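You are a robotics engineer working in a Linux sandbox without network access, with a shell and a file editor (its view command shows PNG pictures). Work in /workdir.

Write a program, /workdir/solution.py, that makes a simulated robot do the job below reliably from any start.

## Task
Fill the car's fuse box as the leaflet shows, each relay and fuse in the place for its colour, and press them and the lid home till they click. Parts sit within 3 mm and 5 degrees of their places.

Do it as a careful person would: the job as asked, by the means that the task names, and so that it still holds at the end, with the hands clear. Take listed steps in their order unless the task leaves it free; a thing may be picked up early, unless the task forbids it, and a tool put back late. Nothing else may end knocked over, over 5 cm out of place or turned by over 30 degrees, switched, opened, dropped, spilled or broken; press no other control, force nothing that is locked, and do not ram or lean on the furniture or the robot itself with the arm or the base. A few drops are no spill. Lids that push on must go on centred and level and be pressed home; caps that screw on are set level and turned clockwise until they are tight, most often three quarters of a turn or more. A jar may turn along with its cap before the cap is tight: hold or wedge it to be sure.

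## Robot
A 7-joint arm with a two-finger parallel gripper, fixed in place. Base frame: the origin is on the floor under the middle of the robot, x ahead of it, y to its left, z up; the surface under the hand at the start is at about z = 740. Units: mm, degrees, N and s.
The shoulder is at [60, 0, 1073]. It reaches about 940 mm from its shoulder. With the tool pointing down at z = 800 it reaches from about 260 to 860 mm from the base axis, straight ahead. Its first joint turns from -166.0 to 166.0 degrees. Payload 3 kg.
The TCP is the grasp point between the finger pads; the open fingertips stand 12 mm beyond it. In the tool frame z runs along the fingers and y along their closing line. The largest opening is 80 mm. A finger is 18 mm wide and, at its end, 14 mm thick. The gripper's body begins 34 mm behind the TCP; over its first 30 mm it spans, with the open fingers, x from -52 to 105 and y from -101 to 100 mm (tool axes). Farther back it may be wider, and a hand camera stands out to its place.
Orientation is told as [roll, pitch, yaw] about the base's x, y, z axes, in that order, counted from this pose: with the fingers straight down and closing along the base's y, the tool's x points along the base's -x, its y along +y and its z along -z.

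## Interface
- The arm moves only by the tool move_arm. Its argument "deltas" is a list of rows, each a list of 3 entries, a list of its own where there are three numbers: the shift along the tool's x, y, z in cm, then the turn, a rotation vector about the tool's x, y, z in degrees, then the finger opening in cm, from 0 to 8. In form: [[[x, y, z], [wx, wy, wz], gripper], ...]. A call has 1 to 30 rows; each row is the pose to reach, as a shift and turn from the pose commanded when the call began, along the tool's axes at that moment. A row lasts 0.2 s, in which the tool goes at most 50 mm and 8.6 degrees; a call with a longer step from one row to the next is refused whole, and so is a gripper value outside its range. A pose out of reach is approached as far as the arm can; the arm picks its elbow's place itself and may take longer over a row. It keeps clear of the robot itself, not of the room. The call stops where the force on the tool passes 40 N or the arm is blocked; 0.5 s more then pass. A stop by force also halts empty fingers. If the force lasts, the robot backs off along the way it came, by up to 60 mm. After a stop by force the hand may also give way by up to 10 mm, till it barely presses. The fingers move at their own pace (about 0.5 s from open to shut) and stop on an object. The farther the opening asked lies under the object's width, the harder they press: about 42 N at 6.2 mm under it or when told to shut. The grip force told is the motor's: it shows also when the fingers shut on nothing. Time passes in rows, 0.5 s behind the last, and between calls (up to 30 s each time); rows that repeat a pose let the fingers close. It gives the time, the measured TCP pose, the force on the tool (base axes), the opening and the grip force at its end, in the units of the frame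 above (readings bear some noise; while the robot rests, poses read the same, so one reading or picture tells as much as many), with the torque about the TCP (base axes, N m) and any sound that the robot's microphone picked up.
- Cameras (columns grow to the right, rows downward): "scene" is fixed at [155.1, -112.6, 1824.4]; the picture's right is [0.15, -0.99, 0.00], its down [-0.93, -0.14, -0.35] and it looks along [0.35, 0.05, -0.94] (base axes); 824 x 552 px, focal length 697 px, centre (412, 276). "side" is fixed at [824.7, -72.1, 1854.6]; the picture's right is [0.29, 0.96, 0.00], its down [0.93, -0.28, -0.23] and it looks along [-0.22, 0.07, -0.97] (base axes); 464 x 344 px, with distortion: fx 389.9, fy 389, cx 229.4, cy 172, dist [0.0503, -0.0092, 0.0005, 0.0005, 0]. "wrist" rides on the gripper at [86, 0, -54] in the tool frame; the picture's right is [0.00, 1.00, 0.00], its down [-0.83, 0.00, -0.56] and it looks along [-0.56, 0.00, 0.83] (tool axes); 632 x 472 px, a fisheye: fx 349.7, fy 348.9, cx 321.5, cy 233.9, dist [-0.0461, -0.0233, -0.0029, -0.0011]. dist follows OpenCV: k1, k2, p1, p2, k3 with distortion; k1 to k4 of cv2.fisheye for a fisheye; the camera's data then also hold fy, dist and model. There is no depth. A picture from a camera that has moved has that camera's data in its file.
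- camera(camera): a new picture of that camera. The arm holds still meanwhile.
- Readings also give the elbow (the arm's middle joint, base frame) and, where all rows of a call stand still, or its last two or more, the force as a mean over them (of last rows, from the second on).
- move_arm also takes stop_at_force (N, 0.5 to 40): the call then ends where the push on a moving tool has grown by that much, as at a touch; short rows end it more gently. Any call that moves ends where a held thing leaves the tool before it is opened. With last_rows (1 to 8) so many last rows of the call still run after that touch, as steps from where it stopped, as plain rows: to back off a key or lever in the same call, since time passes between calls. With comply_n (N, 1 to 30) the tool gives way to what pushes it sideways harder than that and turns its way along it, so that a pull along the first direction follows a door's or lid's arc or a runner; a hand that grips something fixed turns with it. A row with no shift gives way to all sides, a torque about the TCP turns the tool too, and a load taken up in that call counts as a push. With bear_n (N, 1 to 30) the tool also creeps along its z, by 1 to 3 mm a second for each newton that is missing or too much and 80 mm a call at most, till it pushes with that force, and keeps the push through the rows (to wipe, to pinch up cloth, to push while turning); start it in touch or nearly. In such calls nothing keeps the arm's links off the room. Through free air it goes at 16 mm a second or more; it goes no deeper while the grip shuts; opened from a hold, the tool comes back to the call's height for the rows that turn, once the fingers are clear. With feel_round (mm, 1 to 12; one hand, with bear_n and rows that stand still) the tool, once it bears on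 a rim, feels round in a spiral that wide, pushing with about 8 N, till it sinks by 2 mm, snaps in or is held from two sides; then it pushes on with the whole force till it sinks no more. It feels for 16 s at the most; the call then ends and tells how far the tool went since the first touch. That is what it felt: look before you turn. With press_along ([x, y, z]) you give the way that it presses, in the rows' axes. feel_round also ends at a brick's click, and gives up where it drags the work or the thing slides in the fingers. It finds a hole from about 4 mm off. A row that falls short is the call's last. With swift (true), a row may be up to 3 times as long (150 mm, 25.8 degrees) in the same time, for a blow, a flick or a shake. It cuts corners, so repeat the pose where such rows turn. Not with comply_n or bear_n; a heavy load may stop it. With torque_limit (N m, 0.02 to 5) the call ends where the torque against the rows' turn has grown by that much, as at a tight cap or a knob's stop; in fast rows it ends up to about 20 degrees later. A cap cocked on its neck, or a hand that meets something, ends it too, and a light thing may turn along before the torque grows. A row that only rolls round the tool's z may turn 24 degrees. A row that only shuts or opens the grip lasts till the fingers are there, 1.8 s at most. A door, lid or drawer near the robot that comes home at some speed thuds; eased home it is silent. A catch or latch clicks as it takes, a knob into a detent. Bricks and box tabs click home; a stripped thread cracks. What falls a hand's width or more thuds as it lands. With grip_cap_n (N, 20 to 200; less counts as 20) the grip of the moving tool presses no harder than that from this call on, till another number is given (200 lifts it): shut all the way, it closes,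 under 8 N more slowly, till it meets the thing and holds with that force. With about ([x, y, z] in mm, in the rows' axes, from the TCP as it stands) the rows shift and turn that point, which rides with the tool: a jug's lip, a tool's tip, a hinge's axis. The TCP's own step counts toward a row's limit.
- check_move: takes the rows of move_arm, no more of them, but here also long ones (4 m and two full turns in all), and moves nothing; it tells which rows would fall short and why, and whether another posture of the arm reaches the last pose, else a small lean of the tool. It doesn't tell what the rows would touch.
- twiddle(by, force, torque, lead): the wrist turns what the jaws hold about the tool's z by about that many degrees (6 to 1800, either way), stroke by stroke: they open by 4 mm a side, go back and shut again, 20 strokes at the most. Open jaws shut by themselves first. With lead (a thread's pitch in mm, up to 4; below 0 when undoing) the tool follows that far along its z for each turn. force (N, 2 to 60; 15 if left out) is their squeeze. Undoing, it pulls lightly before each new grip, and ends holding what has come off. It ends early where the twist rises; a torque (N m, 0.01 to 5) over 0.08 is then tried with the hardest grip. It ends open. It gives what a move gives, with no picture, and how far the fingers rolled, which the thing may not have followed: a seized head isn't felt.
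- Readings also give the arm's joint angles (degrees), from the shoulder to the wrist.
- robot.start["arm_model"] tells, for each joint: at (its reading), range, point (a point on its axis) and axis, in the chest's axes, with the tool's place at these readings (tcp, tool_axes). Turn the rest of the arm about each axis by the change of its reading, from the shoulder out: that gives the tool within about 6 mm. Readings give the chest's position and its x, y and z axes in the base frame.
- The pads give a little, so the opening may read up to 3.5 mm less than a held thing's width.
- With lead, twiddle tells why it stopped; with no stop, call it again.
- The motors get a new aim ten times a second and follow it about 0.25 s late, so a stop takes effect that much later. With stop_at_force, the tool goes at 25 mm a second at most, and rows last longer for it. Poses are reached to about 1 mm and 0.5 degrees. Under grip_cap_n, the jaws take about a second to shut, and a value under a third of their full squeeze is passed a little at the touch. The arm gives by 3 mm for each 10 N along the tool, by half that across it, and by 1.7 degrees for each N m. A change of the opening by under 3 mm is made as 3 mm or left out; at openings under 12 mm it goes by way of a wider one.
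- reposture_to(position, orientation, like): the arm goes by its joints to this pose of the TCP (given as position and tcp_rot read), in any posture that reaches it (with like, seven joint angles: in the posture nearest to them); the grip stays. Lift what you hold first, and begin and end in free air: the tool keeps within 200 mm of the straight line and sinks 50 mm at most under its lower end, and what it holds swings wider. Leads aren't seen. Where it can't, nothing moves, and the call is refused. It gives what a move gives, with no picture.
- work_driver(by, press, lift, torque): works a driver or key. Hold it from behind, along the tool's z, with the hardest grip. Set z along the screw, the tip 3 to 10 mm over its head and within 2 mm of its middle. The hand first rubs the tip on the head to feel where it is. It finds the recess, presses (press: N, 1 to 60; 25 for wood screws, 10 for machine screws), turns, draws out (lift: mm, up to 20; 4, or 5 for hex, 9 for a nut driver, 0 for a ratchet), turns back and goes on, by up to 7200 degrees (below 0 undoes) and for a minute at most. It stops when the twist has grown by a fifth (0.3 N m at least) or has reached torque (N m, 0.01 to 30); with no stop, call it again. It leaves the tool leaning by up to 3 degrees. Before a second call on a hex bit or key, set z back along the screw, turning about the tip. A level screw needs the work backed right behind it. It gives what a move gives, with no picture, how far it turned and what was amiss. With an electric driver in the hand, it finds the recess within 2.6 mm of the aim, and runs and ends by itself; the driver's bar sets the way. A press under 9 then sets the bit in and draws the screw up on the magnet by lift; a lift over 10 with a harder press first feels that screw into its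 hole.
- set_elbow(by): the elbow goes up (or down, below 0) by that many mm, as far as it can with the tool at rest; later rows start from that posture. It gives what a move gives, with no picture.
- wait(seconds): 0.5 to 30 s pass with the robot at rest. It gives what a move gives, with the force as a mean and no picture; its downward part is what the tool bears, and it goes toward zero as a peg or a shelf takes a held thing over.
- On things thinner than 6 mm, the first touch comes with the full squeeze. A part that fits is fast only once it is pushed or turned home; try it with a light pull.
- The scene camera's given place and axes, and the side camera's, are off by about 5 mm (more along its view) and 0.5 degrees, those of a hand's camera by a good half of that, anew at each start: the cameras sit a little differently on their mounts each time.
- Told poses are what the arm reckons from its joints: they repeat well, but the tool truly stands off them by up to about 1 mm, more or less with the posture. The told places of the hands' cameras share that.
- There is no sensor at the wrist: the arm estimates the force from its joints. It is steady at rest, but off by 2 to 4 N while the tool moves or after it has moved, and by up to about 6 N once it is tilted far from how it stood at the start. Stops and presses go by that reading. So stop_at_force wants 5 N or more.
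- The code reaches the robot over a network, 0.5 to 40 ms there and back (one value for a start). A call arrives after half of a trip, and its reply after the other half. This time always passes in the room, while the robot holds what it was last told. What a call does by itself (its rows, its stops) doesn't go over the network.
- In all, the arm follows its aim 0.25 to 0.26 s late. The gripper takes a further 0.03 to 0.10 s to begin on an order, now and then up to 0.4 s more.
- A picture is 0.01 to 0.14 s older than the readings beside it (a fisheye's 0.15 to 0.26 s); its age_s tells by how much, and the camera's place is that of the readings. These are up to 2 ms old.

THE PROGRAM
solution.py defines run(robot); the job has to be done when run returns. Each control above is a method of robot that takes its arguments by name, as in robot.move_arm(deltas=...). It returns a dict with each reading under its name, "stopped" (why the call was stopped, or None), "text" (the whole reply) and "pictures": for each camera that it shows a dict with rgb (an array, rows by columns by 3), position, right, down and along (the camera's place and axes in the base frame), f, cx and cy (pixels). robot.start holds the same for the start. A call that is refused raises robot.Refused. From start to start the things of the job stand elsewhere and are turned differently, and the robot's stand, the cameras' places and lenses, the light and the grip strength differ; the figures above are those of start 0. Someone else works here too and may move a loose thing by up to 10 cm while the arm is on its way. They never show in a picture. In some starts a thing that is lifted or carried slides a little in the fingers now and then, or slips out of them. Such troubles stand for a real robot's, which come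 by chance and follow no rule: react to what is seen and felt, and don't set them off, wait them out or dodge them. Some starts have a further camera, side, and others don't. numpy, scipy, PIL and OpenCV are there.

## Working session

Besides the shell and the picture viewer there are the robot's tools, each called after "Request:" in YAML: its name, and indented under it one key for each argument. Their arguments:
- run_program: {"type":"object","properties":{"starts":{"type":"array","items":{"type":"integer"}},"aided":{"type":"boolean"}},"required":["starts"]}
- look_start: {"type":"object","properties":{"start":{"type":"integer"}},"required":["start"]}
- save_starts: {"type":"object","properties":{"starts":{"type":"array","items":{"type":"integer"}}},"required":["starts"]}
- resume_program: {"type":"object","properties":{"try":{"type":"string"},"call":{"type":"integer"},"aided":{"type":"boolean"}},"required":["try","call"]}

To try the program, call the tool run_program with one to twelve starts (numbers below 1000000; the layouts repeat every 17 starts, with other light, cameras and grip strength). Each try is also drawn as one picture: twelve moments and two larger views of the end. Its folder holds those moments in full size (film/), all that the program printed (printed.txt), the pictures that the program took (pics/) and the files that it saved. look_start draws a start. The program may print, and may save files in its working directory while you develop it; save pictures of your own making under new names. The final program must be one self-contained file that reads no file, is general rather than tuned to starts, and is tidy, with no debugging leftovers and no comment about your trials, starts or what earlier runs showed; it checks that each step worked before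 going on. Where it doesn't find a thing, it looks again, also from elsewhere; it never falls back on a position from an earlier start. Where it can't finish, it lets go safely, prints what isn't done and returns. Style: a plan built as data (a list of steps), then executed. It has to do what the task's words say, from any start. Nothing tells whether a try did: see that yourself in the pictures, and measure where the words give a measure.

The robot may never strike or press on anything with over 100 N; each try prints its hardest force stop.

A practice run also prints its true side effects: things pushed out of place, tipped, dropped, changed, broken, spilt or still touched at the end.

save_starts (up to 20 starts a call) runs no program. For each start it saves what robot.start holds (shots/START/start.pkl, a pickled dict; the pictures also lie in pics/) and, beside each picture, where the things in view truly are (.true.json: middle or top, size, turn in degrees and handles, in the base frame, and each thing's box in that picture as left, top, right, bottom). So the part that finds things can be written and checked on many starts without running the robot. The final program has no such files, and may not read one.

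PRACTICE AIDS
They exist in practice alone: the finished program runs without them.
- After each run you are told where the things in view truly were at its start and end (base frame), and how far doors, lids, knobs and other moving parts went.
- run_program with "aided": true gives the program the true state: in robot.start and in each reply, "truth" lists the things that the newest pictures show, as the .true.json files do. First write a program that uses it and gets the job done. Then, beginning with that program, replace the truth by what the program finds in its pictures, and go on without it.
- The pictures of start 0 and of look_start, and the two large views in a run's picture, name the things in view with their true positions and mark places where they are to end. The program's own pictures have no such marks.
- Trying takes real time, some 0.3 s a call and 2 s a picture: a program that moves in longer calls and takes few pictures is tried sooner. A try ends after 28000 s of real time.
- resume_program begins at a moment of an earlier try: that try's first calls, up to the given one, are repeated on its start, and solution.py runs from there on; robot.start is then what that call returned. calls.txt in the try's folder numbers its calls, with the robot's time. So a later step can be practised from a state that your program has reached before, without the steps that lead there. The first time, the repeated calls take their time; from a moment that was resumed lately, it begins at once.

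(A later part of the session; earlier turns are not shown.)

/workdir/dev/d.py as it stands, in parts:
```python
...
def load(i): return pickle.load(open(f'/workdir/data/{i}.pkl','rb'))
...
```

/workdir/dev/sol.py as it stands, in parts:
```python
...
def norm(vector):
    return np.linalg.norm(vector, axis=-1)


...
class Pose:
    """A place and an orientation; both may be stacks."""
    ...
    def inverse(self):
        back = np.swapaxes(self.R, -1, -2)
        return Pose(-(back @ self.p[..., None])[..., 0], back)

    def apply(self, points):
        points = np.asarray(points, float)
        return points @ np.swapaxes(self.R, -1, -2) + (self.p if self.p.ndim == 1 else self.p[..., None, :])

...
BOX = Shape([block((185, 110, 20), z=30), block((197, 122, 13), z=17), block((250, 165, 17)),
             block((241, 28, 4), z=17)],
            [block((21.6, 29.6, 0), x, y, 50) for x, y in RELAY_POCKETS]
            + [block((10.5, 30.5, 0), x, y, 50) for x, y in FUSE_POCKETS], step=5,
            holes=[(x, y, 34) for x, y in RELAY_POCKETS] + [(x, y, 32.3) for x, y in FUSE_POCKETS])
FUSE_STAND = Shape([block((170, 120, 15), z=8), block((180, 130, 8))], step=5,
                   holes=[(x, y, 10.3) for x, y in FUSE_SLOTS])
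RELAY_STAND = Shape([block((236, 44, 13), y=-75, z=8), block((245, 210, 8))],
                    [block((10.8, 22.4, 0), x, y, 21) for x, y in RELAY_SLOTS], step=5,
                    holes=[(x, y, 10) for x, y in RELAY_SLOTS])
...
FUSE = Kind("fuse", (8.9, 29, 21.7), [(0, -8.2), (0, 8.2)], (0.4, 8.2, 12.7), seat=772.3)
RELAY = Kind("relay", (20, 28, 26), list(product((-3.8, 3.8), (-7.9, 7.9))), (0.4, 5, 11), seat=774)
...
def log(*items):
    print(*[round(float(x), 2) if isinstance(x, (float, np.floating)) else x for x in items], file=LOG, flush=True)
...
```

View /workdir/v/a.png

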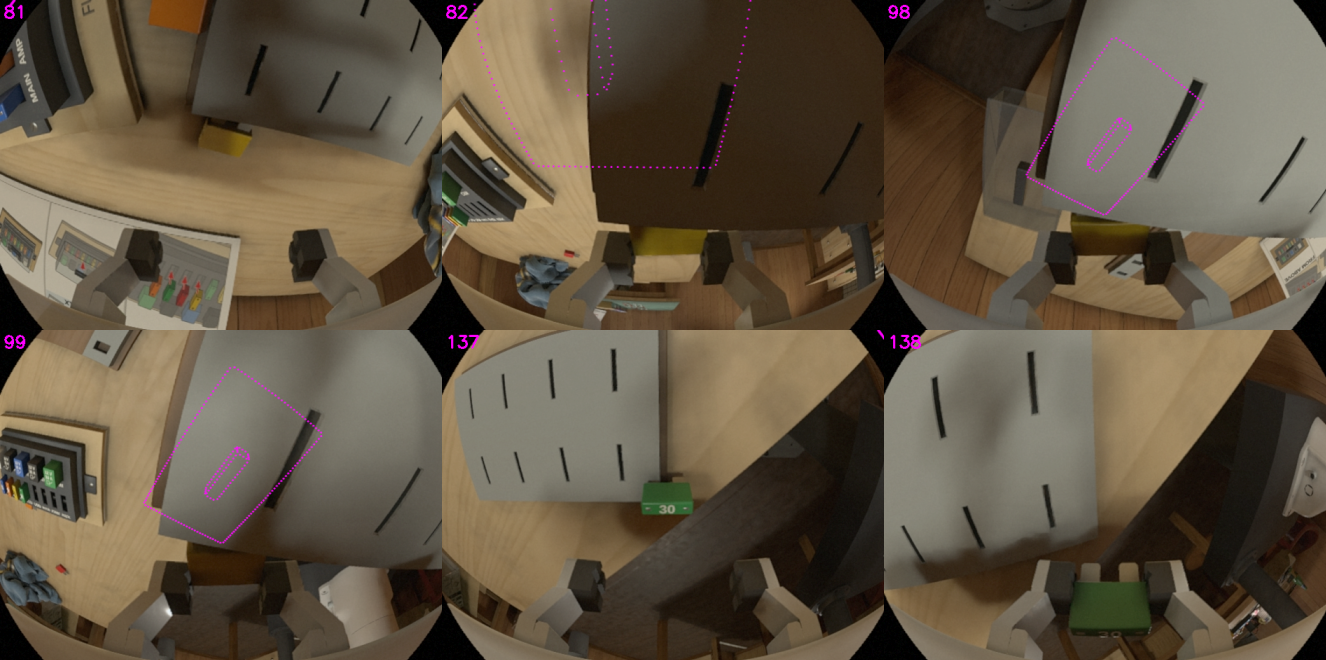

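```bash
cd /workdir/dev; cat > stuck.py <<'EOF'
from d import *
import glob,re
num=lambda s:[float(x) for x in re.findall(r'-?\d+\.?\d*',s)]
rows=[];tot=0
for f in sorted(glob.glob('/workdir/runs/0[3-6]*/log.txt')):
    run=f.split('/')[3]
    if run[:3]<'034' or run=='036_start21': continue
    L=open(f).read().split('\n')
    for i,l in enumerate(L):
        if l.startswith('view'): n=int(l.split()[1])
        if l.startswith('take') and 'lid' not in l:
            name=' '.join(l.split()[1:3])
            m=[x for x in L[max(0,i-14):i] if x.startswith('measure '+name)]
            if not m: continue
            p=np.array(num(m[0])[2:5]); D=pickle.load(open(f'/workdir/runs/{run}/view{n:03d}.pkl','rb'))
            P=min([Pose(*q) for nm,q in D['parts'] if nm==name and q],key=lambda q:norm(q.p-p)); P=Pose(p,P.R)
            kind=FUSE if 'fuse' in name else RELAY; tot+=1
            if abs(P.R[2,2])>.5: continue
            tips=P.apply([[0,y,-kind.tip] for y in(-12,12)])
            for k,sh in (('fuse stand',FUSE_STAND),('relay stand',RELAY_STAND),('box',BOX)):
                if k not in D['things']: continue
                loc=Pose(*D['things'][k]).inverse().apply(tips)
                for j,(lo,hi) in enumerate(sh.blocks):
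                    depth=np.minimum(loc-lo,hi-loc)[:,:2].min(1); 
                    if depth.max()>-1 and loc[depth.argmax(),2]<hi[2]-2: rows.append((int(run.split('start')[1])%17,name,run[:3],k,j,depth.round(1),loc[:,2].round(1)))
print(tot,'takes',len(rows))
import collections
G=collections.defaultdict(list)
for r in rows: G[r[0],r[1],r[3],r[4]].append(f'{r[2]}:{r[5].max():.1f}/z{r[6][r[5].argmax()]:.0f}')
for k in sorted(G): print(k,' '.join(G[k]))
EOF
python3 stuck.py; grep "found fuse stand\|^drag\|dragged" ../runs/062_start4016/log.txt | cut -c1-100 | sed -n '1,5p;11,20p'; sed -n '/^def at_slot/,/^def plan_pry/p;/^def ground/,/^class\|^def [a-z]*(/p' ../src/*.py
```

```text
1013 takes 63
(1, 'orange fuse', 'fuse stand', 0) 062:0.7/z6
(1, 'orange fuse', 'fuse stand', 1) 062:5.7/z6
(1, 'yellow fuse', 'fuse stand', 1) 062:-0.6/z6
(2, 'orange fuse', 'fuse stand', 0) 034:-0.3/z10 051:-0.2/z10 061:-0.3/z10
(2, 'red fuse', 'fuse stand', 0) 034:-0.5/z11 051:-0.1/z11 054:-0.9/z11 061:-0.0/z11
(2, 'yellow fuse', 'fuse stand', 0) 034:4.2/z12 051:3.9/z12 053:3.9/z5 054:1.8/z5
(2, 'yellow fuse', 'fuse stand', 1) 053:8.9/z5 054:6.8/z5
(3, 'green fuse', 'fuse stand', 1) 051:-0.2/z6
(3, 'orange fuse', 'fuse stand', 1) 035:1.2/z5 035:-0.6/z5 051:0.8/z5 051:-0.3/z5
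(4, 'blue relay', 'relay stand', 0) 051:0.7/z19
(4, 'orange fuse', 'fuse stand', 0) 035:-0.9/z10 051:-0.8/z10 061:-0.9/z10 062:-0.7/z9 062:-0.7/z12
(4, 'yellow fuse', 'fuse stand', 0) 040:-0.5/z10 062:0.1/z10 062:0.8/z10
(4, 'yellow fuse', 'fuse stand', 1) 051:0.4/z4
(5, 'blue fuse', 'fuse stand', 0) 035:-0.5/z10 051:-0.6/z10
(5, 'green fuse', 'fuse stand', 0) 035:0.0/z10 051:-0.2/z11 054:-0.4/z11
(5, 'green fuse', 'fuse stand', 1) 035:-0.6/z5
(5, 'yellow fuse', 'fuse stand', 1) 054:-0.7/z5
(6, 'blue fuse', 'fuse stand', 1) 035:3.6/z5
(7, 'blue fuse', 'fuse stand', 0) 035:1.2/z6
(8, 'black relay', 'box', 2) 035:-0.8/z14
(8, 'green fuse', 'fuse stand', 0) 035:0.2/z11
(8, 'orange fuse', 'box', 2) 035:0.6/z6
(8, 'yellow fuse', 'box', 2) 035:4.4/z5
(8, 'yellow fuse', 'fuse stand', 1) 035:-0.1/z5
(9, 'green fuse', 'fuse stand', 1) 035:-0.4/z5
(10, 'red fuse', 'fuse stand', 0) 035:-0.4/z5
(10, 'red fuse', 'fuse stand', 1) 035:4.6/z5
(11, 'black relay', 'relay stand', 0) 035:-0.7/z13
(11, 'orange fuse', 'fuse stand', 0) 035:0.2/z10
(12, 'blue relay', 'box', 2) 035:0.1/z8 051:-0.0/z8
(13, 'blue fuse', 'fuse stand', 0) 035:2.5/z10
(14, 'yellow fuse', 'box', 2) 034:5.2/z6 051:5.4/z6
(14, 'yellow fuse', 'box', 3) 034:0.7/z6 051:0.9/z6
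(15, 'green relay', 'relay stand', 0) 051:6.1/z19
(16, 'black relay', 'relay stand', 0) 051:3.5/z15
(16, 'blue fuse', 'fuse stand', 0) 034:1.4/z6
(16, 'blue fuse', 'fuse stand', 1) 034:6.4/z6
(16, 'orange fuse', 'box', 2) 034:1.9/z5 051:1.9/z4
found fuse stand [307.88 706.19 740.  ] 135.08 0.59
found fuse stand [308.35 704.31 740.  ] 135.04 0.68
drag black relay 2.59 [23.94 65.78  0.  ] [135.   0.   0.] short 10.75
  dragged [17.  43.2  3.1] [-0.8  0.9 -1.7] stopped in row 23: the force on the tool changed by as m
found fuse stand [274.44 587.71 740.  ] 112.87 0.18
found fuse stand [222.68 809.8  740.  ] 118.7 0.16
found fuse stand [310.69 563.86 740.  ] 62.84 0.17
found fuse stand [145.9 541.1 740. ] 87.77 0.49
found fuse stand [145.63 541.01 740.  ] 87.74 0.54
def ground(points, things):
    """Height of the table or of the things on it under these points."""
    height = np.full(points.shape[:-1], TABLE)
    for thing in things:
        local = thing.pose.inverse().apply(points)
        for low, high in thing.shape.blocks:
            inside = np.all((local[..., :2] > low[:2] + 1.5) & (local[..., :2] < high[:2] - 1.5), axis=-1)
            height = np.where(inside, np.maximum(height, thing.pose.p[2] + high[2]), height)
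    return height


def at_slot(part, things):
def at_slot(part, things):
    slots = np.vstack([thing.pose.apply(thing.shape.holes) for thing in things])
    slots = np.vstack([thing.pose.apply(thing.shape.holes) for thing in things])
    return norm((slots - part.pose.p)[:, :2]).min() < 7
    return norm((slots - part.pose.p)[:, :2]).min() < 7




def jam_depth(part, things):
def jam_depth(part, things):
    """How deep an upright part has a pin in a crack of a stand, outside of its slots; None if it has not."""
    """How deep an upright part has a pin in a crack of a stand, outside of its slots; None if it has not."""
    pins = part.pose.apply(corners(*part.kind.prongs))
    pins = part.pose.apply(corners(*part.kind.prongs))
    floor, upright = ground(pins, things), part.pose.R[2, 2]
    floor, upright = ground(pins, things), part.pose.R[2, 2]
    depth = np.max(np.where(floor > TABLE + 15, floor - pins[:, 2], -np.inf))
    depth = np.max(np.where(floor > TABLE + 15, floor - pins[:, 2], -np.inf))
    jammed = upright > 0.85 and depth > 2.5 or part.kind is FUSE and upright > 0.95 and depth > -2.5
    jammed = upright > 0.85 and depth > 2.5 or part.kind is FUSE and upright > 0.95 and depth > -2.5
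    return depth if jammed and not at_slot(part, things) else None
    return depth if jammed and not at_slot(part, things) else None




class Patch:
class Patch:
    """The surroundings of a spot in one picture, as maps of edge directions and of colour borders."""

    def __init__(self, view, spot, colour, wood, obstacles):
        along = unit(spot - view.camera.p)
        right = unit(np.cross(view.camera.R[:, 1], along))
        self.camera = Pose(view.camera.p, np.stack([right, np.cross(along, right), along], axis=1))
        distance = norm(spot - view.camera.p)
        self.focal = distance / PATCH_PIXEL
        steps = (np.arange(PATCH) - (PATCH - 1) / 2) * PATCH_PIXEL
        points = spot + np.dstack(np.meshgrid(steps, steps)) @ self.camera.R[:, :2].T
        pixels = view.project(points)
        clear = sample(view.clear, pixels) > 0
        for thing in obstacles:
            hidden = thing.hides(points[::4, ::4] - 14 * along, view.camera.p)
            clear &= ~np.repeat(np.repeat(hidden, 4, axis=0), 4, axis=1)
        self.share = clear[44:-44, 44:-44].mean()
        self.weight = min(1.0, 300 / distance)
        rgb = cv2.GaussianBlur(sample(view.smooth, pixels), (0, 0), 0.8)
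        logs = np.log(rgb + 25)
        gx, gy = (cv2.Sobel(logs, -1, dx, 1 - dx, scale=1 / 8) for dx in (1, 0))
        xx, yy, xy = dot(gx, gx), dot(gy, gy), dot(gx, gy)
        energy = xx + yy
        peak = 0.5 * energy + 0.5 * cv2.dilate(energy, np.ones((5, 5))) + 0.035 ** 2
        self.like = likeness(tones(rgb, wood, PATCH), colour)
        like = cv2.GaussianBlur(np.minimum(1, 1.5 * self.like), (0, 0), 1.0)
        borders = [cv2.Sobel(like, -1, dx, 1 - dx, scale=3 / 8) for dx in (1, 0)]
        sharp = (np.dstack([(xx - yy) / peak, 2 * xy / peak] + borders) * clear[..., None]).astype(np.float32)
        self.maps = {0: sharp, 1: 1.4 * cv2.GaussianBlur(sharp, (0, 0), 1.5),
                     2: 2.2 * cv2.GaussianBlur(sharp, (0, 0), 3.2)}

    def tint(self, points):
        seen = self.camera.inverse().apply(points)
        return sample(self.like, self.focal * seen[:, :2] / seen[:, 2:] + (PATCH - 1) / 2).mean()

    def score(self, kind, poses, blur):
        """Length of the part's edges, in mm, that the picture bears out for each pose."""
        seen = self.camera.inverse() @ poses
        eye = unit(-np.einsum("hij,hi->hj", seen.R, seen.p))
        axes = seen.R[:, :2] - seen.p[:, :2, None] / seen.p[:, 2, None, None] * seen.R[:, 2:]
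        length = np.hypot(axes[:, 0], axes[:, 1]) + 1e-6
        nx, ny = -axes[:, 1] / length, axes[:, 0] / length
        doubled = np.stack([nx * nx - ny * ny, 2 * nx * ny], axis=-1) * length[..., None]

        points, weights = [], []
        for axis, side_a, side_b in product(range(3), (-1, 1), (-1, 1)):
            a, b = (axis + 1) % 3, (axis + 2) % 3
            middle = np.zeros(3)
            middle[a], middle[b] = side_a * kind.look[a], side_b * kind.look[b]
            points += [middle + share * kind.half[axis] * np.eye(3)[axis] for share in (-0.75, -0.25, 0.25, 0.75)]
            front_a, front_b = side_a * eye[:, a] > 0, side_b * eye[:, b] > 0
            rim, ridge = front_a ^ front_b, np.minimum(side_a * eye[:, a], side_b * eye[:, b]) > 0.15
            inward = -np.sign((axes[:, 0] @ middle) * nx[:, axis] + (axes[:, 1] @ middle) * ny[:, axis])
            border = np.stack([nx[:, axis], ny[:, axis]], axis=-1) * (inward * rim * length[:, axis])[:, None]
            weights.append(np.hstack([doubled[:, axis] * (rim + 0.5 * ridge)[:, None], border]) * kind.half[axis] / 2)
        pins, pin_axes, pin_lengths = (np.array(column) for column in zip(*kind.pins))
        local = np.vstack([np.vstack([points, pins]).T, np.ones(len(points) + len(pins))]).astype(np.float32)
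        matrices = np.concatenate([seen.R, seen.p[..., None]], axis=2).astype(np.float32)
        q = (matrices.reshape(-1, 4) @ local).reshape(len(eye), 3, -1)
        depth = np.float32(self.focal) / q[:, 2]
        values = cv2.remap(self.maps[blur], q[:, 0] * depth + np.float32((PATCH - 1) / 2),
                           q[:, 1] * depth + np.float32((PATCH - 1) / 2), cv2.INTER_LINEAR)
        body = np.einsum("hekc,ehc->h", values[:, :48].reshape(-1, 12, 4, 4), np.float32(weights))
        run = (-kind.half[2] - pins[:, 2]) / np.where(np.abs(eye[:, 2:]) < 1e-3, 1e-3, eye[:, 2:])
        shown = ((np.abs(pins[:, 0] + run * eye[:, :1]) > kind.half[0])
                 | (np.abs(pins[:, 1] + run * eye[:, 1:2]) > kind.half[1]))
        prongs = dot(values[:, 48:, :2], doubled[:, pin_axes]) * shown * np.abs(eye[:, :1]) ** 0.5
        return body + prongs @ pin_lengths * min(1.0, 18 / len(pins))


class PartSearch:
    """Searches the pictures for the pose of one part near a spot."""

    def __init__(self, kind, colour, spot, views, wood, things):
        self.kind, self.colour, self.spot, self.wood = kind, colour, spot, wood
        self.things = [thing for thing in things if norm((thing.pose.p - spot)[:2]) < thing.shape.radius + 70]
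        self.slots = [thing.pose @ Pose(hole + kind.tip * UP, np.eye(3)) for thing in self.things
                      for hole in thing.shape.holes if norm((thing.pose.apply(hole) - spot)[:2]) < 18]
        usable = [view for view in views if view.shows(spot)]
        usable.sort(key=lambda view: norm(view.camera.p - spot))
        self.views, self.patches = [], []
        for view in usable:
            if len(self.views) < 6 and (patch := Patch(view, spot, colour, wood, self.things)).share > 0.6:
                self.views.append(view)
                self.patches.append(patch)

    def evidence(self, poses, blur=0):
        total = sum(patch.weight * patch.score(self.kind, poses, blur) for patch in self.patches)
        return total / sum(patch.weight for patch in self.patches)

    def hover(self, poses):
        """How far each pose is above resting on the ground; upright pins may be down in a slot."""
        points = poses.apply(self.kind.corners)
        hover = np.min(points[..., 2] - ground(points, self.things), axis=-1)
        pins, holders = points[..., -8:, :], [thing for thing in self.things if len(thing.shape.holes)]
        slotted = ground(pins, holders).max(axis=-1) > TABLE + 20
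        return np.where(slotted & (poses.R[..., 2, 2] > 0.95) & (hover < 0), np.minimum(0, hover + 18), hover)

    def score(self, poses, blur=0):
        hover = self.hover(poses)
        return (self.evidence(poses, blur) - 4 * np.clip(-hover - 1.5, 0, 6) - 3 * np.clip(hover - 1.5, 0, 8)
                - 10 * (poses.R[:, 2, 2] < -0.9))

    def guesses(self, count):
        """Random poses of the part at rest, most of them on a broad face."""
        faces = np.array([turn("y", 90), turn("x", 90), np.eye(3), turn("x", 180)])
        lean = RANDOM.normal(size=(count, 3)) * [1, 1, 0] * RANDOM.choice([0, 10, 25], (count, 1))
        R = (turn("z", RANDOM.uniform(0, 360, count)) @ spin(lean)
             @ faces[RANDOM.choice(4, count, p=[0.7, 0.15, 0.1, 0.05])])
        poses = Pose(self.spot + RANDOM.normal(size=(count, 3)) * [3, 3, 0], R)
        poses.p[:, 2] = TABLE
        poses = poses.shifted(-self.hover(poses)[:, None] * UP)
        for k, slot in enumerate(self.slots):
            poses.p[k], poses.R[k] = slot.p, slot.R
        return poses

    def climb(self, poses, blur, rounds, spread, tries=12):
        return climb(lambda trials: self.score(trials, blur), poses, rounds, spread, 3.5, tries)

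    def polish(self, pose):
        """Fit the edges closely, with the fit's quality; a part that seems to be level is taken to be so."""
        pose, quality = fit_shape(self.kind.shape, pose, self.views, ANYHOW, (2, 1.2), self.things)
        upward = np.argmax(np.abs(pose.R[2]))
        tilt = np.cross(pose.R[:, upward] * np.sign(pose.R[2, upward]), UP)
        if norm(tilt) < 0.2:
            flat = Pose(pose.p, spin(np.degrees(np.arcsin(norm(tilt))) * unit(tilt)) @ pose.R)
            drop = self.hover(flat)
            freedom = ON_TABLE + [0, 0, 2.0 if flat.R[2, 2] > 0.9 else 0.3, 0, 0, 0]
            flat, flat_quality = fit_shape(self.kind.shape, flat.shifted(-drop * UP), self.views, freedom,
                                           (2, 1.2), self.things)
            if abs(drop) < 3.5 and flat_quality > 0.92 * quality:
                return flat, flat_quality
        return pose, quality

    def rate(self, pose, quality):
        """From 0 to about 0.75: how well outline, edges and colour bear out the part at rest in this pose."""
        inner = pose.apply(0.55 * corners(-self.kind.half, self.kind.half))
        tint = np.mean([patch.tint(inner) for patch in self.patches])
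        outline = self.evidence(pose[None])[0] / self.kind.outline
        resting = np.interp(self.hover(pose[None])[0], [-8, -3, 3, 10], [0, 1, 1, 0.7])
        return (0.4 * outline + 0.6 * quality) * min(1.0, 0.3 + 2 * tint) * resting

    def anyhow(self):
        """The likeliest pose among all that the part can take here."""
        poses = self.guesses(3000)
        poses = self.climb(poses[np.argsort(-self.score(poses, 2))[:50]], 2, 4, 2.0)
        poses = self.climb(poses[:16], 1, 5, 1.3)[:6]
        poses = Pose(np.vstack([poses.p, np.repeat(poses.p[:1], len(QUARTER_TURNS), axis=0)]),
                     np.vstack([poses.R, poses.R[0] @ QUARTER_TURNS]))
        return self.climb(self.climb(poses, 1, 4, 1.2)[:8], 0, 6, 0.7, tries=20)[0]

    def best(self):
        """The likeliest pose and its rating."""
        if not self.views:
            return None, 0.0
        rough = self.anyhow()
        pose, quality = self.polish(rough)
        return pose, self.rate(rough, quality)

    def track(self, expected):
        """The pose in close pictures, where shadows hide colours, and the quality of its fit."""
        if not self.views:
            return expected, 0.0
        nearby = self.climb(self.climb(expected[None][[0] * 4], 1, 3, 1.0), 0, 5, 0.7)[0]
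        fits = [self.polish(pose) for pose in (expected, nearby, self.anyhow())]
        poses = stack([pose for pose, _ in fits])
        merit = (self.score(poses) / self.kind.outline + [quality for _, quality in fits]) + [0.06, 0.04, 0]
        return fits[np.argmax(merit)]
# ---------------------------------------------------------------- finding things on the table

class Grid:
    """Square cells over a part of the table."""

    def __init__(self, middle, radius, cell):
        self.cell = cell
        steps = np.arange(-radius, radius + cell / 2, cell)
        self.origin = np.array(middle[:2]) - radius
        self.places = np.dstack(np.meshgrid(steps + middle[0], steps + middle[1]))

    def at(self, z):
        return np.dstack([self.places, np.full(self.places.shape[:2], z)])
< truncated lines 270-490 >
...b - a) / step)) + 1) for a, b in zip(low, high)]
    points = np.stack(np.meshgrid(*axes), axis=-1).reshape(-1, 3)
    return points[np.any((points == low) | (points == high), axis=1)]


FINGER = np.vstack([surface(*shape, step) for shape, step in zip(hand_blocks(0)[3:6], (3.6, 7, 8))])
BODY = np.vstack([surface(*block((64, 202, 30), z=-64), 10.5), surface(*block((64, 202, 40), z=-104), 22),
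                  surface(*block((73, 80, 60), x=68.5, z=-109), 13), surface(*block((21, 70, 60), x=-42.5, z=-106), 14),
                  surface(*block((104, 104, 70), z=-174), 26), surface(*block((124, 124, 110), z=-284), 40)])
WRIST = surface(np.full(3, -70.0), np.full(3, 70.0), 47)
PAD = np.stack(np.meshgrid(np.linspace(-8, 8, 9), [0.0], np.linspace(-4.5, 11.5, 17)), axis=-1).reshape(-1, 3)


def upward(R):
    """The steepest way out from between the pads of a hand so turned."""
    return unit(UP - R[..., 1] * R[..., 2:, 1])


class Relief:
    """The height of the things on the table, each widened by a margin in millimetres."""

    def __init__(self, around, items, margins=(1, 4, 14)):
        self.around = around
        self.origin = around.grid.origin
        heights = np.full((1601, 1601), TABLE, np.float32)
        for pose, (low, high) in [(item.pose, shape) for item in items for shape in item.blocks]:
            spread = pose.apply(corners(low, high))[:, :2] - self.origin
            (x0, y0), (x1, y1) = np.clip([spread.min(axis=0), spread.max(axis=0) + 2], 0, 1600).astype(int)
            columns, rows = np.meshgrid(np.arange(x0, x1), np.arange(y0, y1))
            above = np.dstack([columns + self.origin[0], rows + self.origin[1], np.full(rows.shape, 2000.0)])
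            top = 2000 - entry(pose.inverse().apply(above), -pose.R[2], low, high)
            heights[y0:y1, x0:x1] = np.maximum(heights[y0:y1, x0:x1], top)
        self.tight, self.easy, self.wide = (cv2.dilate(heights, np.ones((2 * m + 1,) * 2, np.uint8)) for m in margins)

    def under(self, points, heights):
        cells = np.clip(np.rint(points[..., :2] - self.origin), 0, 1600).astype(np.int32)
        return heights[cells[..., 1], cells[..., 0]]

    def spacing(self, points):
        """How far these points are from the nearest thing on the table."""
        grid = self.around.grid
        taken = (self.under(grid.places, self.easy) > TABLE) | self.around.taken
        return sample(np.float32(ndimage.distance_transform_edt(~taken) * grid.cell), grid.cells(points))

    @staticmethod
    def fingers(hands, opening):
        spread = np.asarray(opening)[..., None, None] / 2 * hands.R[..., None, :, 1]
        return np.concatenate([hands.apply(FINGER) + spread, hands.apply(FINGER * [1, -1, 1]) - spread], axis=-2)

    @staticmethod
    def body(hands):
        return np.concatenate([hands.apply(BODY), posture(hands).wrist[..., None, :] + WRIST], axis=-2)

    def gap(self, points, heights):
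        """The least height of each set of points over the things."""
        return np.min(points[..., 2] - self.under(points, heights), axis=-1)

    def clutter_gap(self, points):
        """The least height of each set of points over the table and what else stands on it."""
        return np.min(points[..., 2] - self.around.height(points), axis=-1)

    def bulk(self, hands, opening, load):
        """Points all over the hands; load is points of a held thing in the tool frame."""
        return np.concatenate([self.fingers(hands, opening), self.body(hands), hands.apply(load)], axis=-2)

    def room(self, points):
        """How far each set of points could sink with a wide berth to everything."""
        return np.minimum(self.gap(points, self.wide), self.clutter_gap(points))

    def airy(self, hands, opening, load):
        """Which hands are well clear of everything."""
        points = self.bulk(hands, opening, load)
        return (self.room(points) > 12) & (self.around.off_walls(points) > 30)


def choices(**options):
    """Every combination of the options, as one array for each."""
    return [grid.ravel() for grid in np.meshgrid(*(np.array(v, float) for v in options.values()), indexing="ij")]


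def cheapest(costs, judge, batch=200, limit=8000):
    """The best result of judge, which can only add to these costs; tries the cheap entries first."""
    order, best_cost, best = np.argsort(costs)[:limit], np.inf, None
    for start in range(0, len(order), batch):
        index = order[start:start + batch]
        index = index[costs[index] < best_cost]
        if not len(index):
            break
        extra, result = judge(index)
        k = np.argmin(costs[index] + extra)
        if costs[index[k]] + extra[k] < best_cost:
            best_cost = costs[index[k]] + extra[k]
            best = result(k, best_cost)
    return best


# ---------------------------------------------------------------- choosing grasps and places

@dataclass
class Grasp:
    """A hand pose with the openings before and after closing."""
    hand: Pose
    opening: float
    width: float
    cost: float
    force: float = FIRM


def shunned(hands, failures, radius=12.0):
    """A cost for hand poses like those that have failed before."""
    cost = np.zeros(len(hands.p))
    for failed in failures:
        alike = np.abs(dot(hands.R[..., 1], failed.R[:, 1])) * dot(hands.R[..., 2], failed.R[:, 2])
        cost += 1.5 * np.exp(-(1 - alike) / 0.03 - (norm(hands.p - failed.p) / radius) ** 2)
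    return cost


def crowding(relief, hands, opening):
    """A cost for hands that come close to things; infinite where they would touch."""
    fingers, body = relief.fingers(hands, opening), relief.body(hands)
    gap = relief.gap(fingers, relief.tight)
    free = (gap > 0.3) & (relief.gap(body, relief.easy) > 1.8) & (relief.around.off_walls(body) > 15)
    cost = (0.1 * np.clip(1.8 - gap, 0, 2) + 0.6 * (relief.gap(fingers, relief.easy) < 0.3)
            + 0.08 * np.clip(6 - relief.gap(body, relief.wide), 0, 6)
            + 0.06 * np.maximum(0, -relief.clutter_gap(fingers)) + 0.1 * np.maximum(0, 4 - relief.clutter_gap(body)))
    return np.where(free, cost, np.inf)


def pad_contact(hands, part_pose, axis, low, high):
    """The area over which the poorer of the two pads meets a block's faces across this axis."""
    local = part_pose.inverse() @ hands
    pads, closing = local.apply(PAD), local.R[:, None, :, 1]
    others = np.arange(3) != axis
    areas = []
    for face in (low[axis], high[axis]):
        hits = (pads + closing * ((face - pads[..., axis]) / closing[..., axis])[..., None])[..., others]
        areas.append(2.0 * np.all((hits > low[others]) & (hits < high[others]), axis=-1).sum(axis=1))
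    return np.minimum(*areas)


def plan_head_grasp(part, relief, seats, failures=()):
    """A grasp from which the part can go straight into one of its seats (its two ways round)."""
    kind = part.kind
    flip, pitch, across, rise, gap = choices(flip=(0, 180), pitch=np.arange(-24, 25, 6), across=np.arange(-10, 11),
                                             rise=(2.5,), gap=(5, 3))
    R = hand_turn(flip, pitch)
    overhang = 12 * np.cos(np.radians(pitch)) + 9 * np.abs(np.sin(np.radians(pitch)))
    depth = np.minimum(4.0, kind.seat + kind.half[2] - BOX_TOP - overhang - rise)
    grips = Pose(np.stack([across, 0 * across, kind.half[2] - depth], axis=1), R)
    hands = part.pose @ grips
    contact = pad_contact(hands, part.pose, 1, -kind.half, kind.half)
    seated = np.min([strain(seat @ grips) + 0.5 * ((seat @ grips).R[:, :, 0] @ seats[0].R[:, 0] < 0) for seat in seats],
                    axis=0)
    costs = (0.02 * np.abs(pitch) + 0.03 * np.abs(across) + 0.3 * (gap < 4) + 40 / np.maximum(contact, 1)
             + strain(hands) + seated + shunned(hands, failures) + np.where(contact < 45, np.inf, 0))
    width = 2 * kind.half[1]

    def judge(index):
        opening = width + 2 * gap[index]
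        shut = relief.gap(relief.fingers(hands[index], width), relief.tight) > 0.3
        return (np.where(shut, crowding(relief, hands[index], opening), np.inf),
                lambda k, cost: Grasp(hands[index[k]], opening[k], width, cost))

    return cheapest(costs, judge)


def laying_cost(turns):
    """How hard it is to set parts down on a broad face or on the pins, given their turns in the tool frame."""
    def tilt(normals, pitch, either_side):
        cosines = normals @ hand_turn(0 * pitch, pitch)[:, 2].T
        return np.degrees(np.arccos(np.clip((np.abs(cosines) if either_side else cosines).max(axis=-1), 0, 1)))

    return np.minimum(np.interp(tilt(turns[..., 0], np.arange(-30, 51, 5), True), [0, 10, 42, 50], [0, 0, 0.8, 2.5]),
                      np.interp(tilt(turns[..., 2], np.arange(-30, 76, 5), False), [0, 15, 25], [0.9, 1.5, 2.5]))


def plan_lift(part, relief, failures=()):
    """Any grasp from above that takes the part up."""
    kind, pose = part.kind, part.pose
    axis, side, skew, pitch, roll, along, gap = choices(
        axis=[k for k in range(3) if abs(pose.R[2, k]) < 0.75], side=(-1, 1), skew=np.arange(-40, 41, 10),
        pitch=(0, -10, 10, -20, 20, -30, 30, 42), roll=(0, -6, 6, -12, 12, -20, 20),
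        along=(0, -4, 4, -8, 8), gap=(5, 2.5))
    axis = axis.astype(int)
    closing = pose.R.T[axis] * side[:, None]
    slope = np.degrees(np.arcsin(closing[:, 2]))
    R = hand_turn(heading(closing) - 90 + skew, pitch, roll)
    outline = pose.apply(kind.corners)
    spans = R[:, :, 1] @ (outline - pose.p).T
    width = spans.max(axis=1) - spans.min(axis=1)
    hands = Pose(pose.p + R[:, :, 1] * (spans.max(axis=1) - width / 2)[:, None] - 8 * R[:, :, 2]
                 + along[:, None] * np.cross(upward(R), R[:, :, 1]), R)
    head_to_pins = (1.0 if kind is FUSE else 3.0) + 1.5 * part.slips
    force = np.where(axis == 2, GENTLE, FIRM)
    costs = (np.array([0.4, 0.0, head_to_pins])[axis] + 0.03 * np.abs(skew) + 0.012 * np.abs(pitch) + 0.4 * (gap < 4)
             + 0.01 * np.abs(roll) + 0.05 * np.abs(roll - slope) + np.where(axis == 2, 0.2, 0.05) * np.abs(along)
             + laying_cost(np.swapaxes(R, 1, 2) @ pose.R) + strain(hands) + shunned(hands, failures))

    def judge(index):
        trial, opening = hands[index], width[index] + 2 * gap[index]
        trial = trial.shifted(upward(trial.R) * ((outline[:, 2].min() + 12 - trial.p[:, 2]))[:, None])
        for _ in range(2):
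            lack = np.max([0.8 - relief.gap(relief.fingers(trial, opening), relief.tight),
                           0.8 - relief.gap(relief.fingers(trial, width[index]), relief.tight),
                           2.2 - relief.gap(relief.body(trial), relief.easy)], axis=0)
            trial = trial.shifted(upward(trial.R) * (np.maximum(lack, 0) / upward(trial.R)[:, 2])[:, None])
        contact = np.zeros(len(index))
        for k in set(axis[index]):
            same = axis[index] == k
            contact[same] = pad_contact(trial[same], pose, k, -kind.half, kind.half)
            if k == 2:
                pins = pad_contact(trial[same], pose, k, kind.prongs[0] - [2.5, 0, 0], kind.prongs[1] + [2.5, 0, 0])
                contact[same] = np.minimum(contact[same], np.where(pins > 60, 2 * pins, 0))
        extra = np.interp(contact, [30, 60, 120], [2.5, 0.9, 0]) + crowding(relief, trial, opening) + strain(trial)
        return (np.where(contact < 30, np.inf, extra),
                lambda k, cost: Grasp(trial[k], opening[k], width[index[k]], cost, float(force[index[k]])))

    return cheapest(costs, judge)


@dataclass
class Drag:
    """Shut fingers on top of a part, and the shift that draws it into the open."""
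    hand: Pose
    shift: np.ndarray
    cost: float


def grasp_costs(part, places, relief):
    """Roughly how hard the part would be to take if it lay on the table at these places, turned as it is."""
    axis = 1 if abs(part.pose.R[2, 1]) < 0.75 else 0
    place, flip, pitch = choices(place=range(len(places)), flip=(-90, 90), pitch=(0, -20, 20))
    hands = Pose(places[place.astype(int)] * [1, 1, 0] + (TABLE + 16) * UP,
                 hand_turn(heading(part.pose.R[:, axis]) + flip, pitch))
    costs = crowding(relief, hands, 2 * part.kind.half[axis] + 10) + strain(hands) + 0.012 * np.abs(pitch)
    return costs.reshape(len(places), -1).min(axis=1)


def plan_drag(part, relief, failures=()):
    """A way to slide a part that the fingers cannot get round to where they can."""
    kind, pose = part.kind, part.pose
    bearing, length = choices(bearing=np.arange(0, 360, 10), length=(20, 35, 50, 70, 95))
    shifts = length[:, None] * level(bearing)
    cores = [(np.minimum(low + 2, (low + high) / 2), np.maximum(high - 2, (low + high) / 2))
             for low, high in part.blocks]
    outline = pose.apply(np.vstack([surface(low, high, 7) for low, high in cores]))
    swept = outline + shifts[:, None, None] * np.linspace(0.1, 1, 10)[:, None, None]
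    blocked = np.mean(relief.under(swept, relief.tight) > swept[..., 2] + 1, axis=-1).max(axis=-1)
    leaning = np.abs(pose.R[2]).max() < 0.99
    rubbing = leaning * length * np.any(relief.under(swept, relief.tight) > TABLE, axis=-1).mean(axis=-1)
    smothered = np.mean(relief.around.height(swept[:, 3:]) > TABLE + 1, axis=(1, 2))
    ends = pose.p + shifts
    way_costs = (np.interp(relief.spacing(ends), [12, 25, 42], [3, 0.8, 0]) + np.interp(reach(ends), [770, 860], [0, 1])
                 + 40 * blocked + 6 * smothered + 0.006 * length + 0.03 * rubbing
                 + 0.5 * np.minimum(grasp_costs(part, ends, relief), 3)
                 + np.where((relief.around.inside(ends) > 45) & (rubbing < 36), 0, np.inf))
    way, yaw, pitch, roll = choices(way=np.argsort(way_costs)[:24], yaw=np.arange(0, 360, 15),
                                    pitch=(0, -12, 12, -22, 22, -32, 32), roll=(0, -8, 8))
    way, R = way.astype(int), hand_turn(yaw, pitch, roll)
    tips = corners(*block((18, 28, 0), z=12)) @ np.swapaxes(R, 1, 2)
    weights = np.exp(-(tips[..., 2:] - tips[..., 2:].min(axis=1, keepdims=True)))
    top = pose.p + kind.half[np.argmax(np.abs(pose.R[2]))] / np.abs(pose.R[2]).max() * UP
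    hands = Pose(top - (tips * weights).sum(axis=1) / weights.sum(axis=1), R)
    costs = (1.4 + way_costs[way] + 0.012 * np.abs(pitch) + 0.04 * np.abs(roll) + strain(hands)
             + strain(hands.shifted(shifts[way])) + shunned(hands, failures))

    def judge(index):
        extra = np.max([crowding(relief, hands[index].shifted(share * shifts[way[index]]), 0.0)
                        for share in np.linspace(0, 1, 5)], axis=0)
        return extra, lambda k, cost: Drag(hands[index[k]], shifts[way[index[k]]], cost)

    return cheapest(costs, judge, batch=100, limit=3000)


@dataclass
class Pry:
    """A grasp with the fingertips on a stand, and the fingertip's edge and the turn that the hand rocks by."""
    hand: Pose
    opening: float
    fulcrum: np.ndarray
    rock: np.ndarray
    depth: float
    cost: float


def plan_pry(part, relief, things):
```

```bash
cd /workdir; ls; ls src; wc -l src/*.py; cat dev/ed.py
```

```text
data
dev
log.txt
pics
runs
shots
solution.py
src
start0
v
00_head.py
10_geometry.py
20_arm.py
30_camera.py
40_fit.py
45_things.py
50_parts.py
55_survey.py
60_space.py
65_plans.py
70_scene.py
80_job.py
    10 src/00_head.py
   134 src/10_geometry.py
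   172 src/20_arm.py
    78 src/30_camera.py
   157 src/40_fit.py
   123 src/45_things.py
   201 src/50_parts.py
   229 src/55_survey.py
   100 src/60_space.py
   364 src/65_plans.py
   351 src/70_scene.py
   493 src/80_job.py
  2412 total
import os; os.chdir('/workdir')
def sub(f,a,b,n=1):
    s=open(f).read(); assert s.count(a)>=1,(f,a); open(f,'w').write(s.replace(a,b,n))
def between(f,a,b,new):
    s=open(f).read(); i=s.index(a); j=s.index(b,i) if b else len(s); open(f,'w').write(s[:i]+new+s[j:])
G,A,C,F,T,P,V,R,L,S,J=['src/'+n+'.py' for n in '10_geometry 20_arm 30_camera 40_fit 45_things 50_parts 55_survey 60_space 65_plans 70_scene 80_job'.split()]
```

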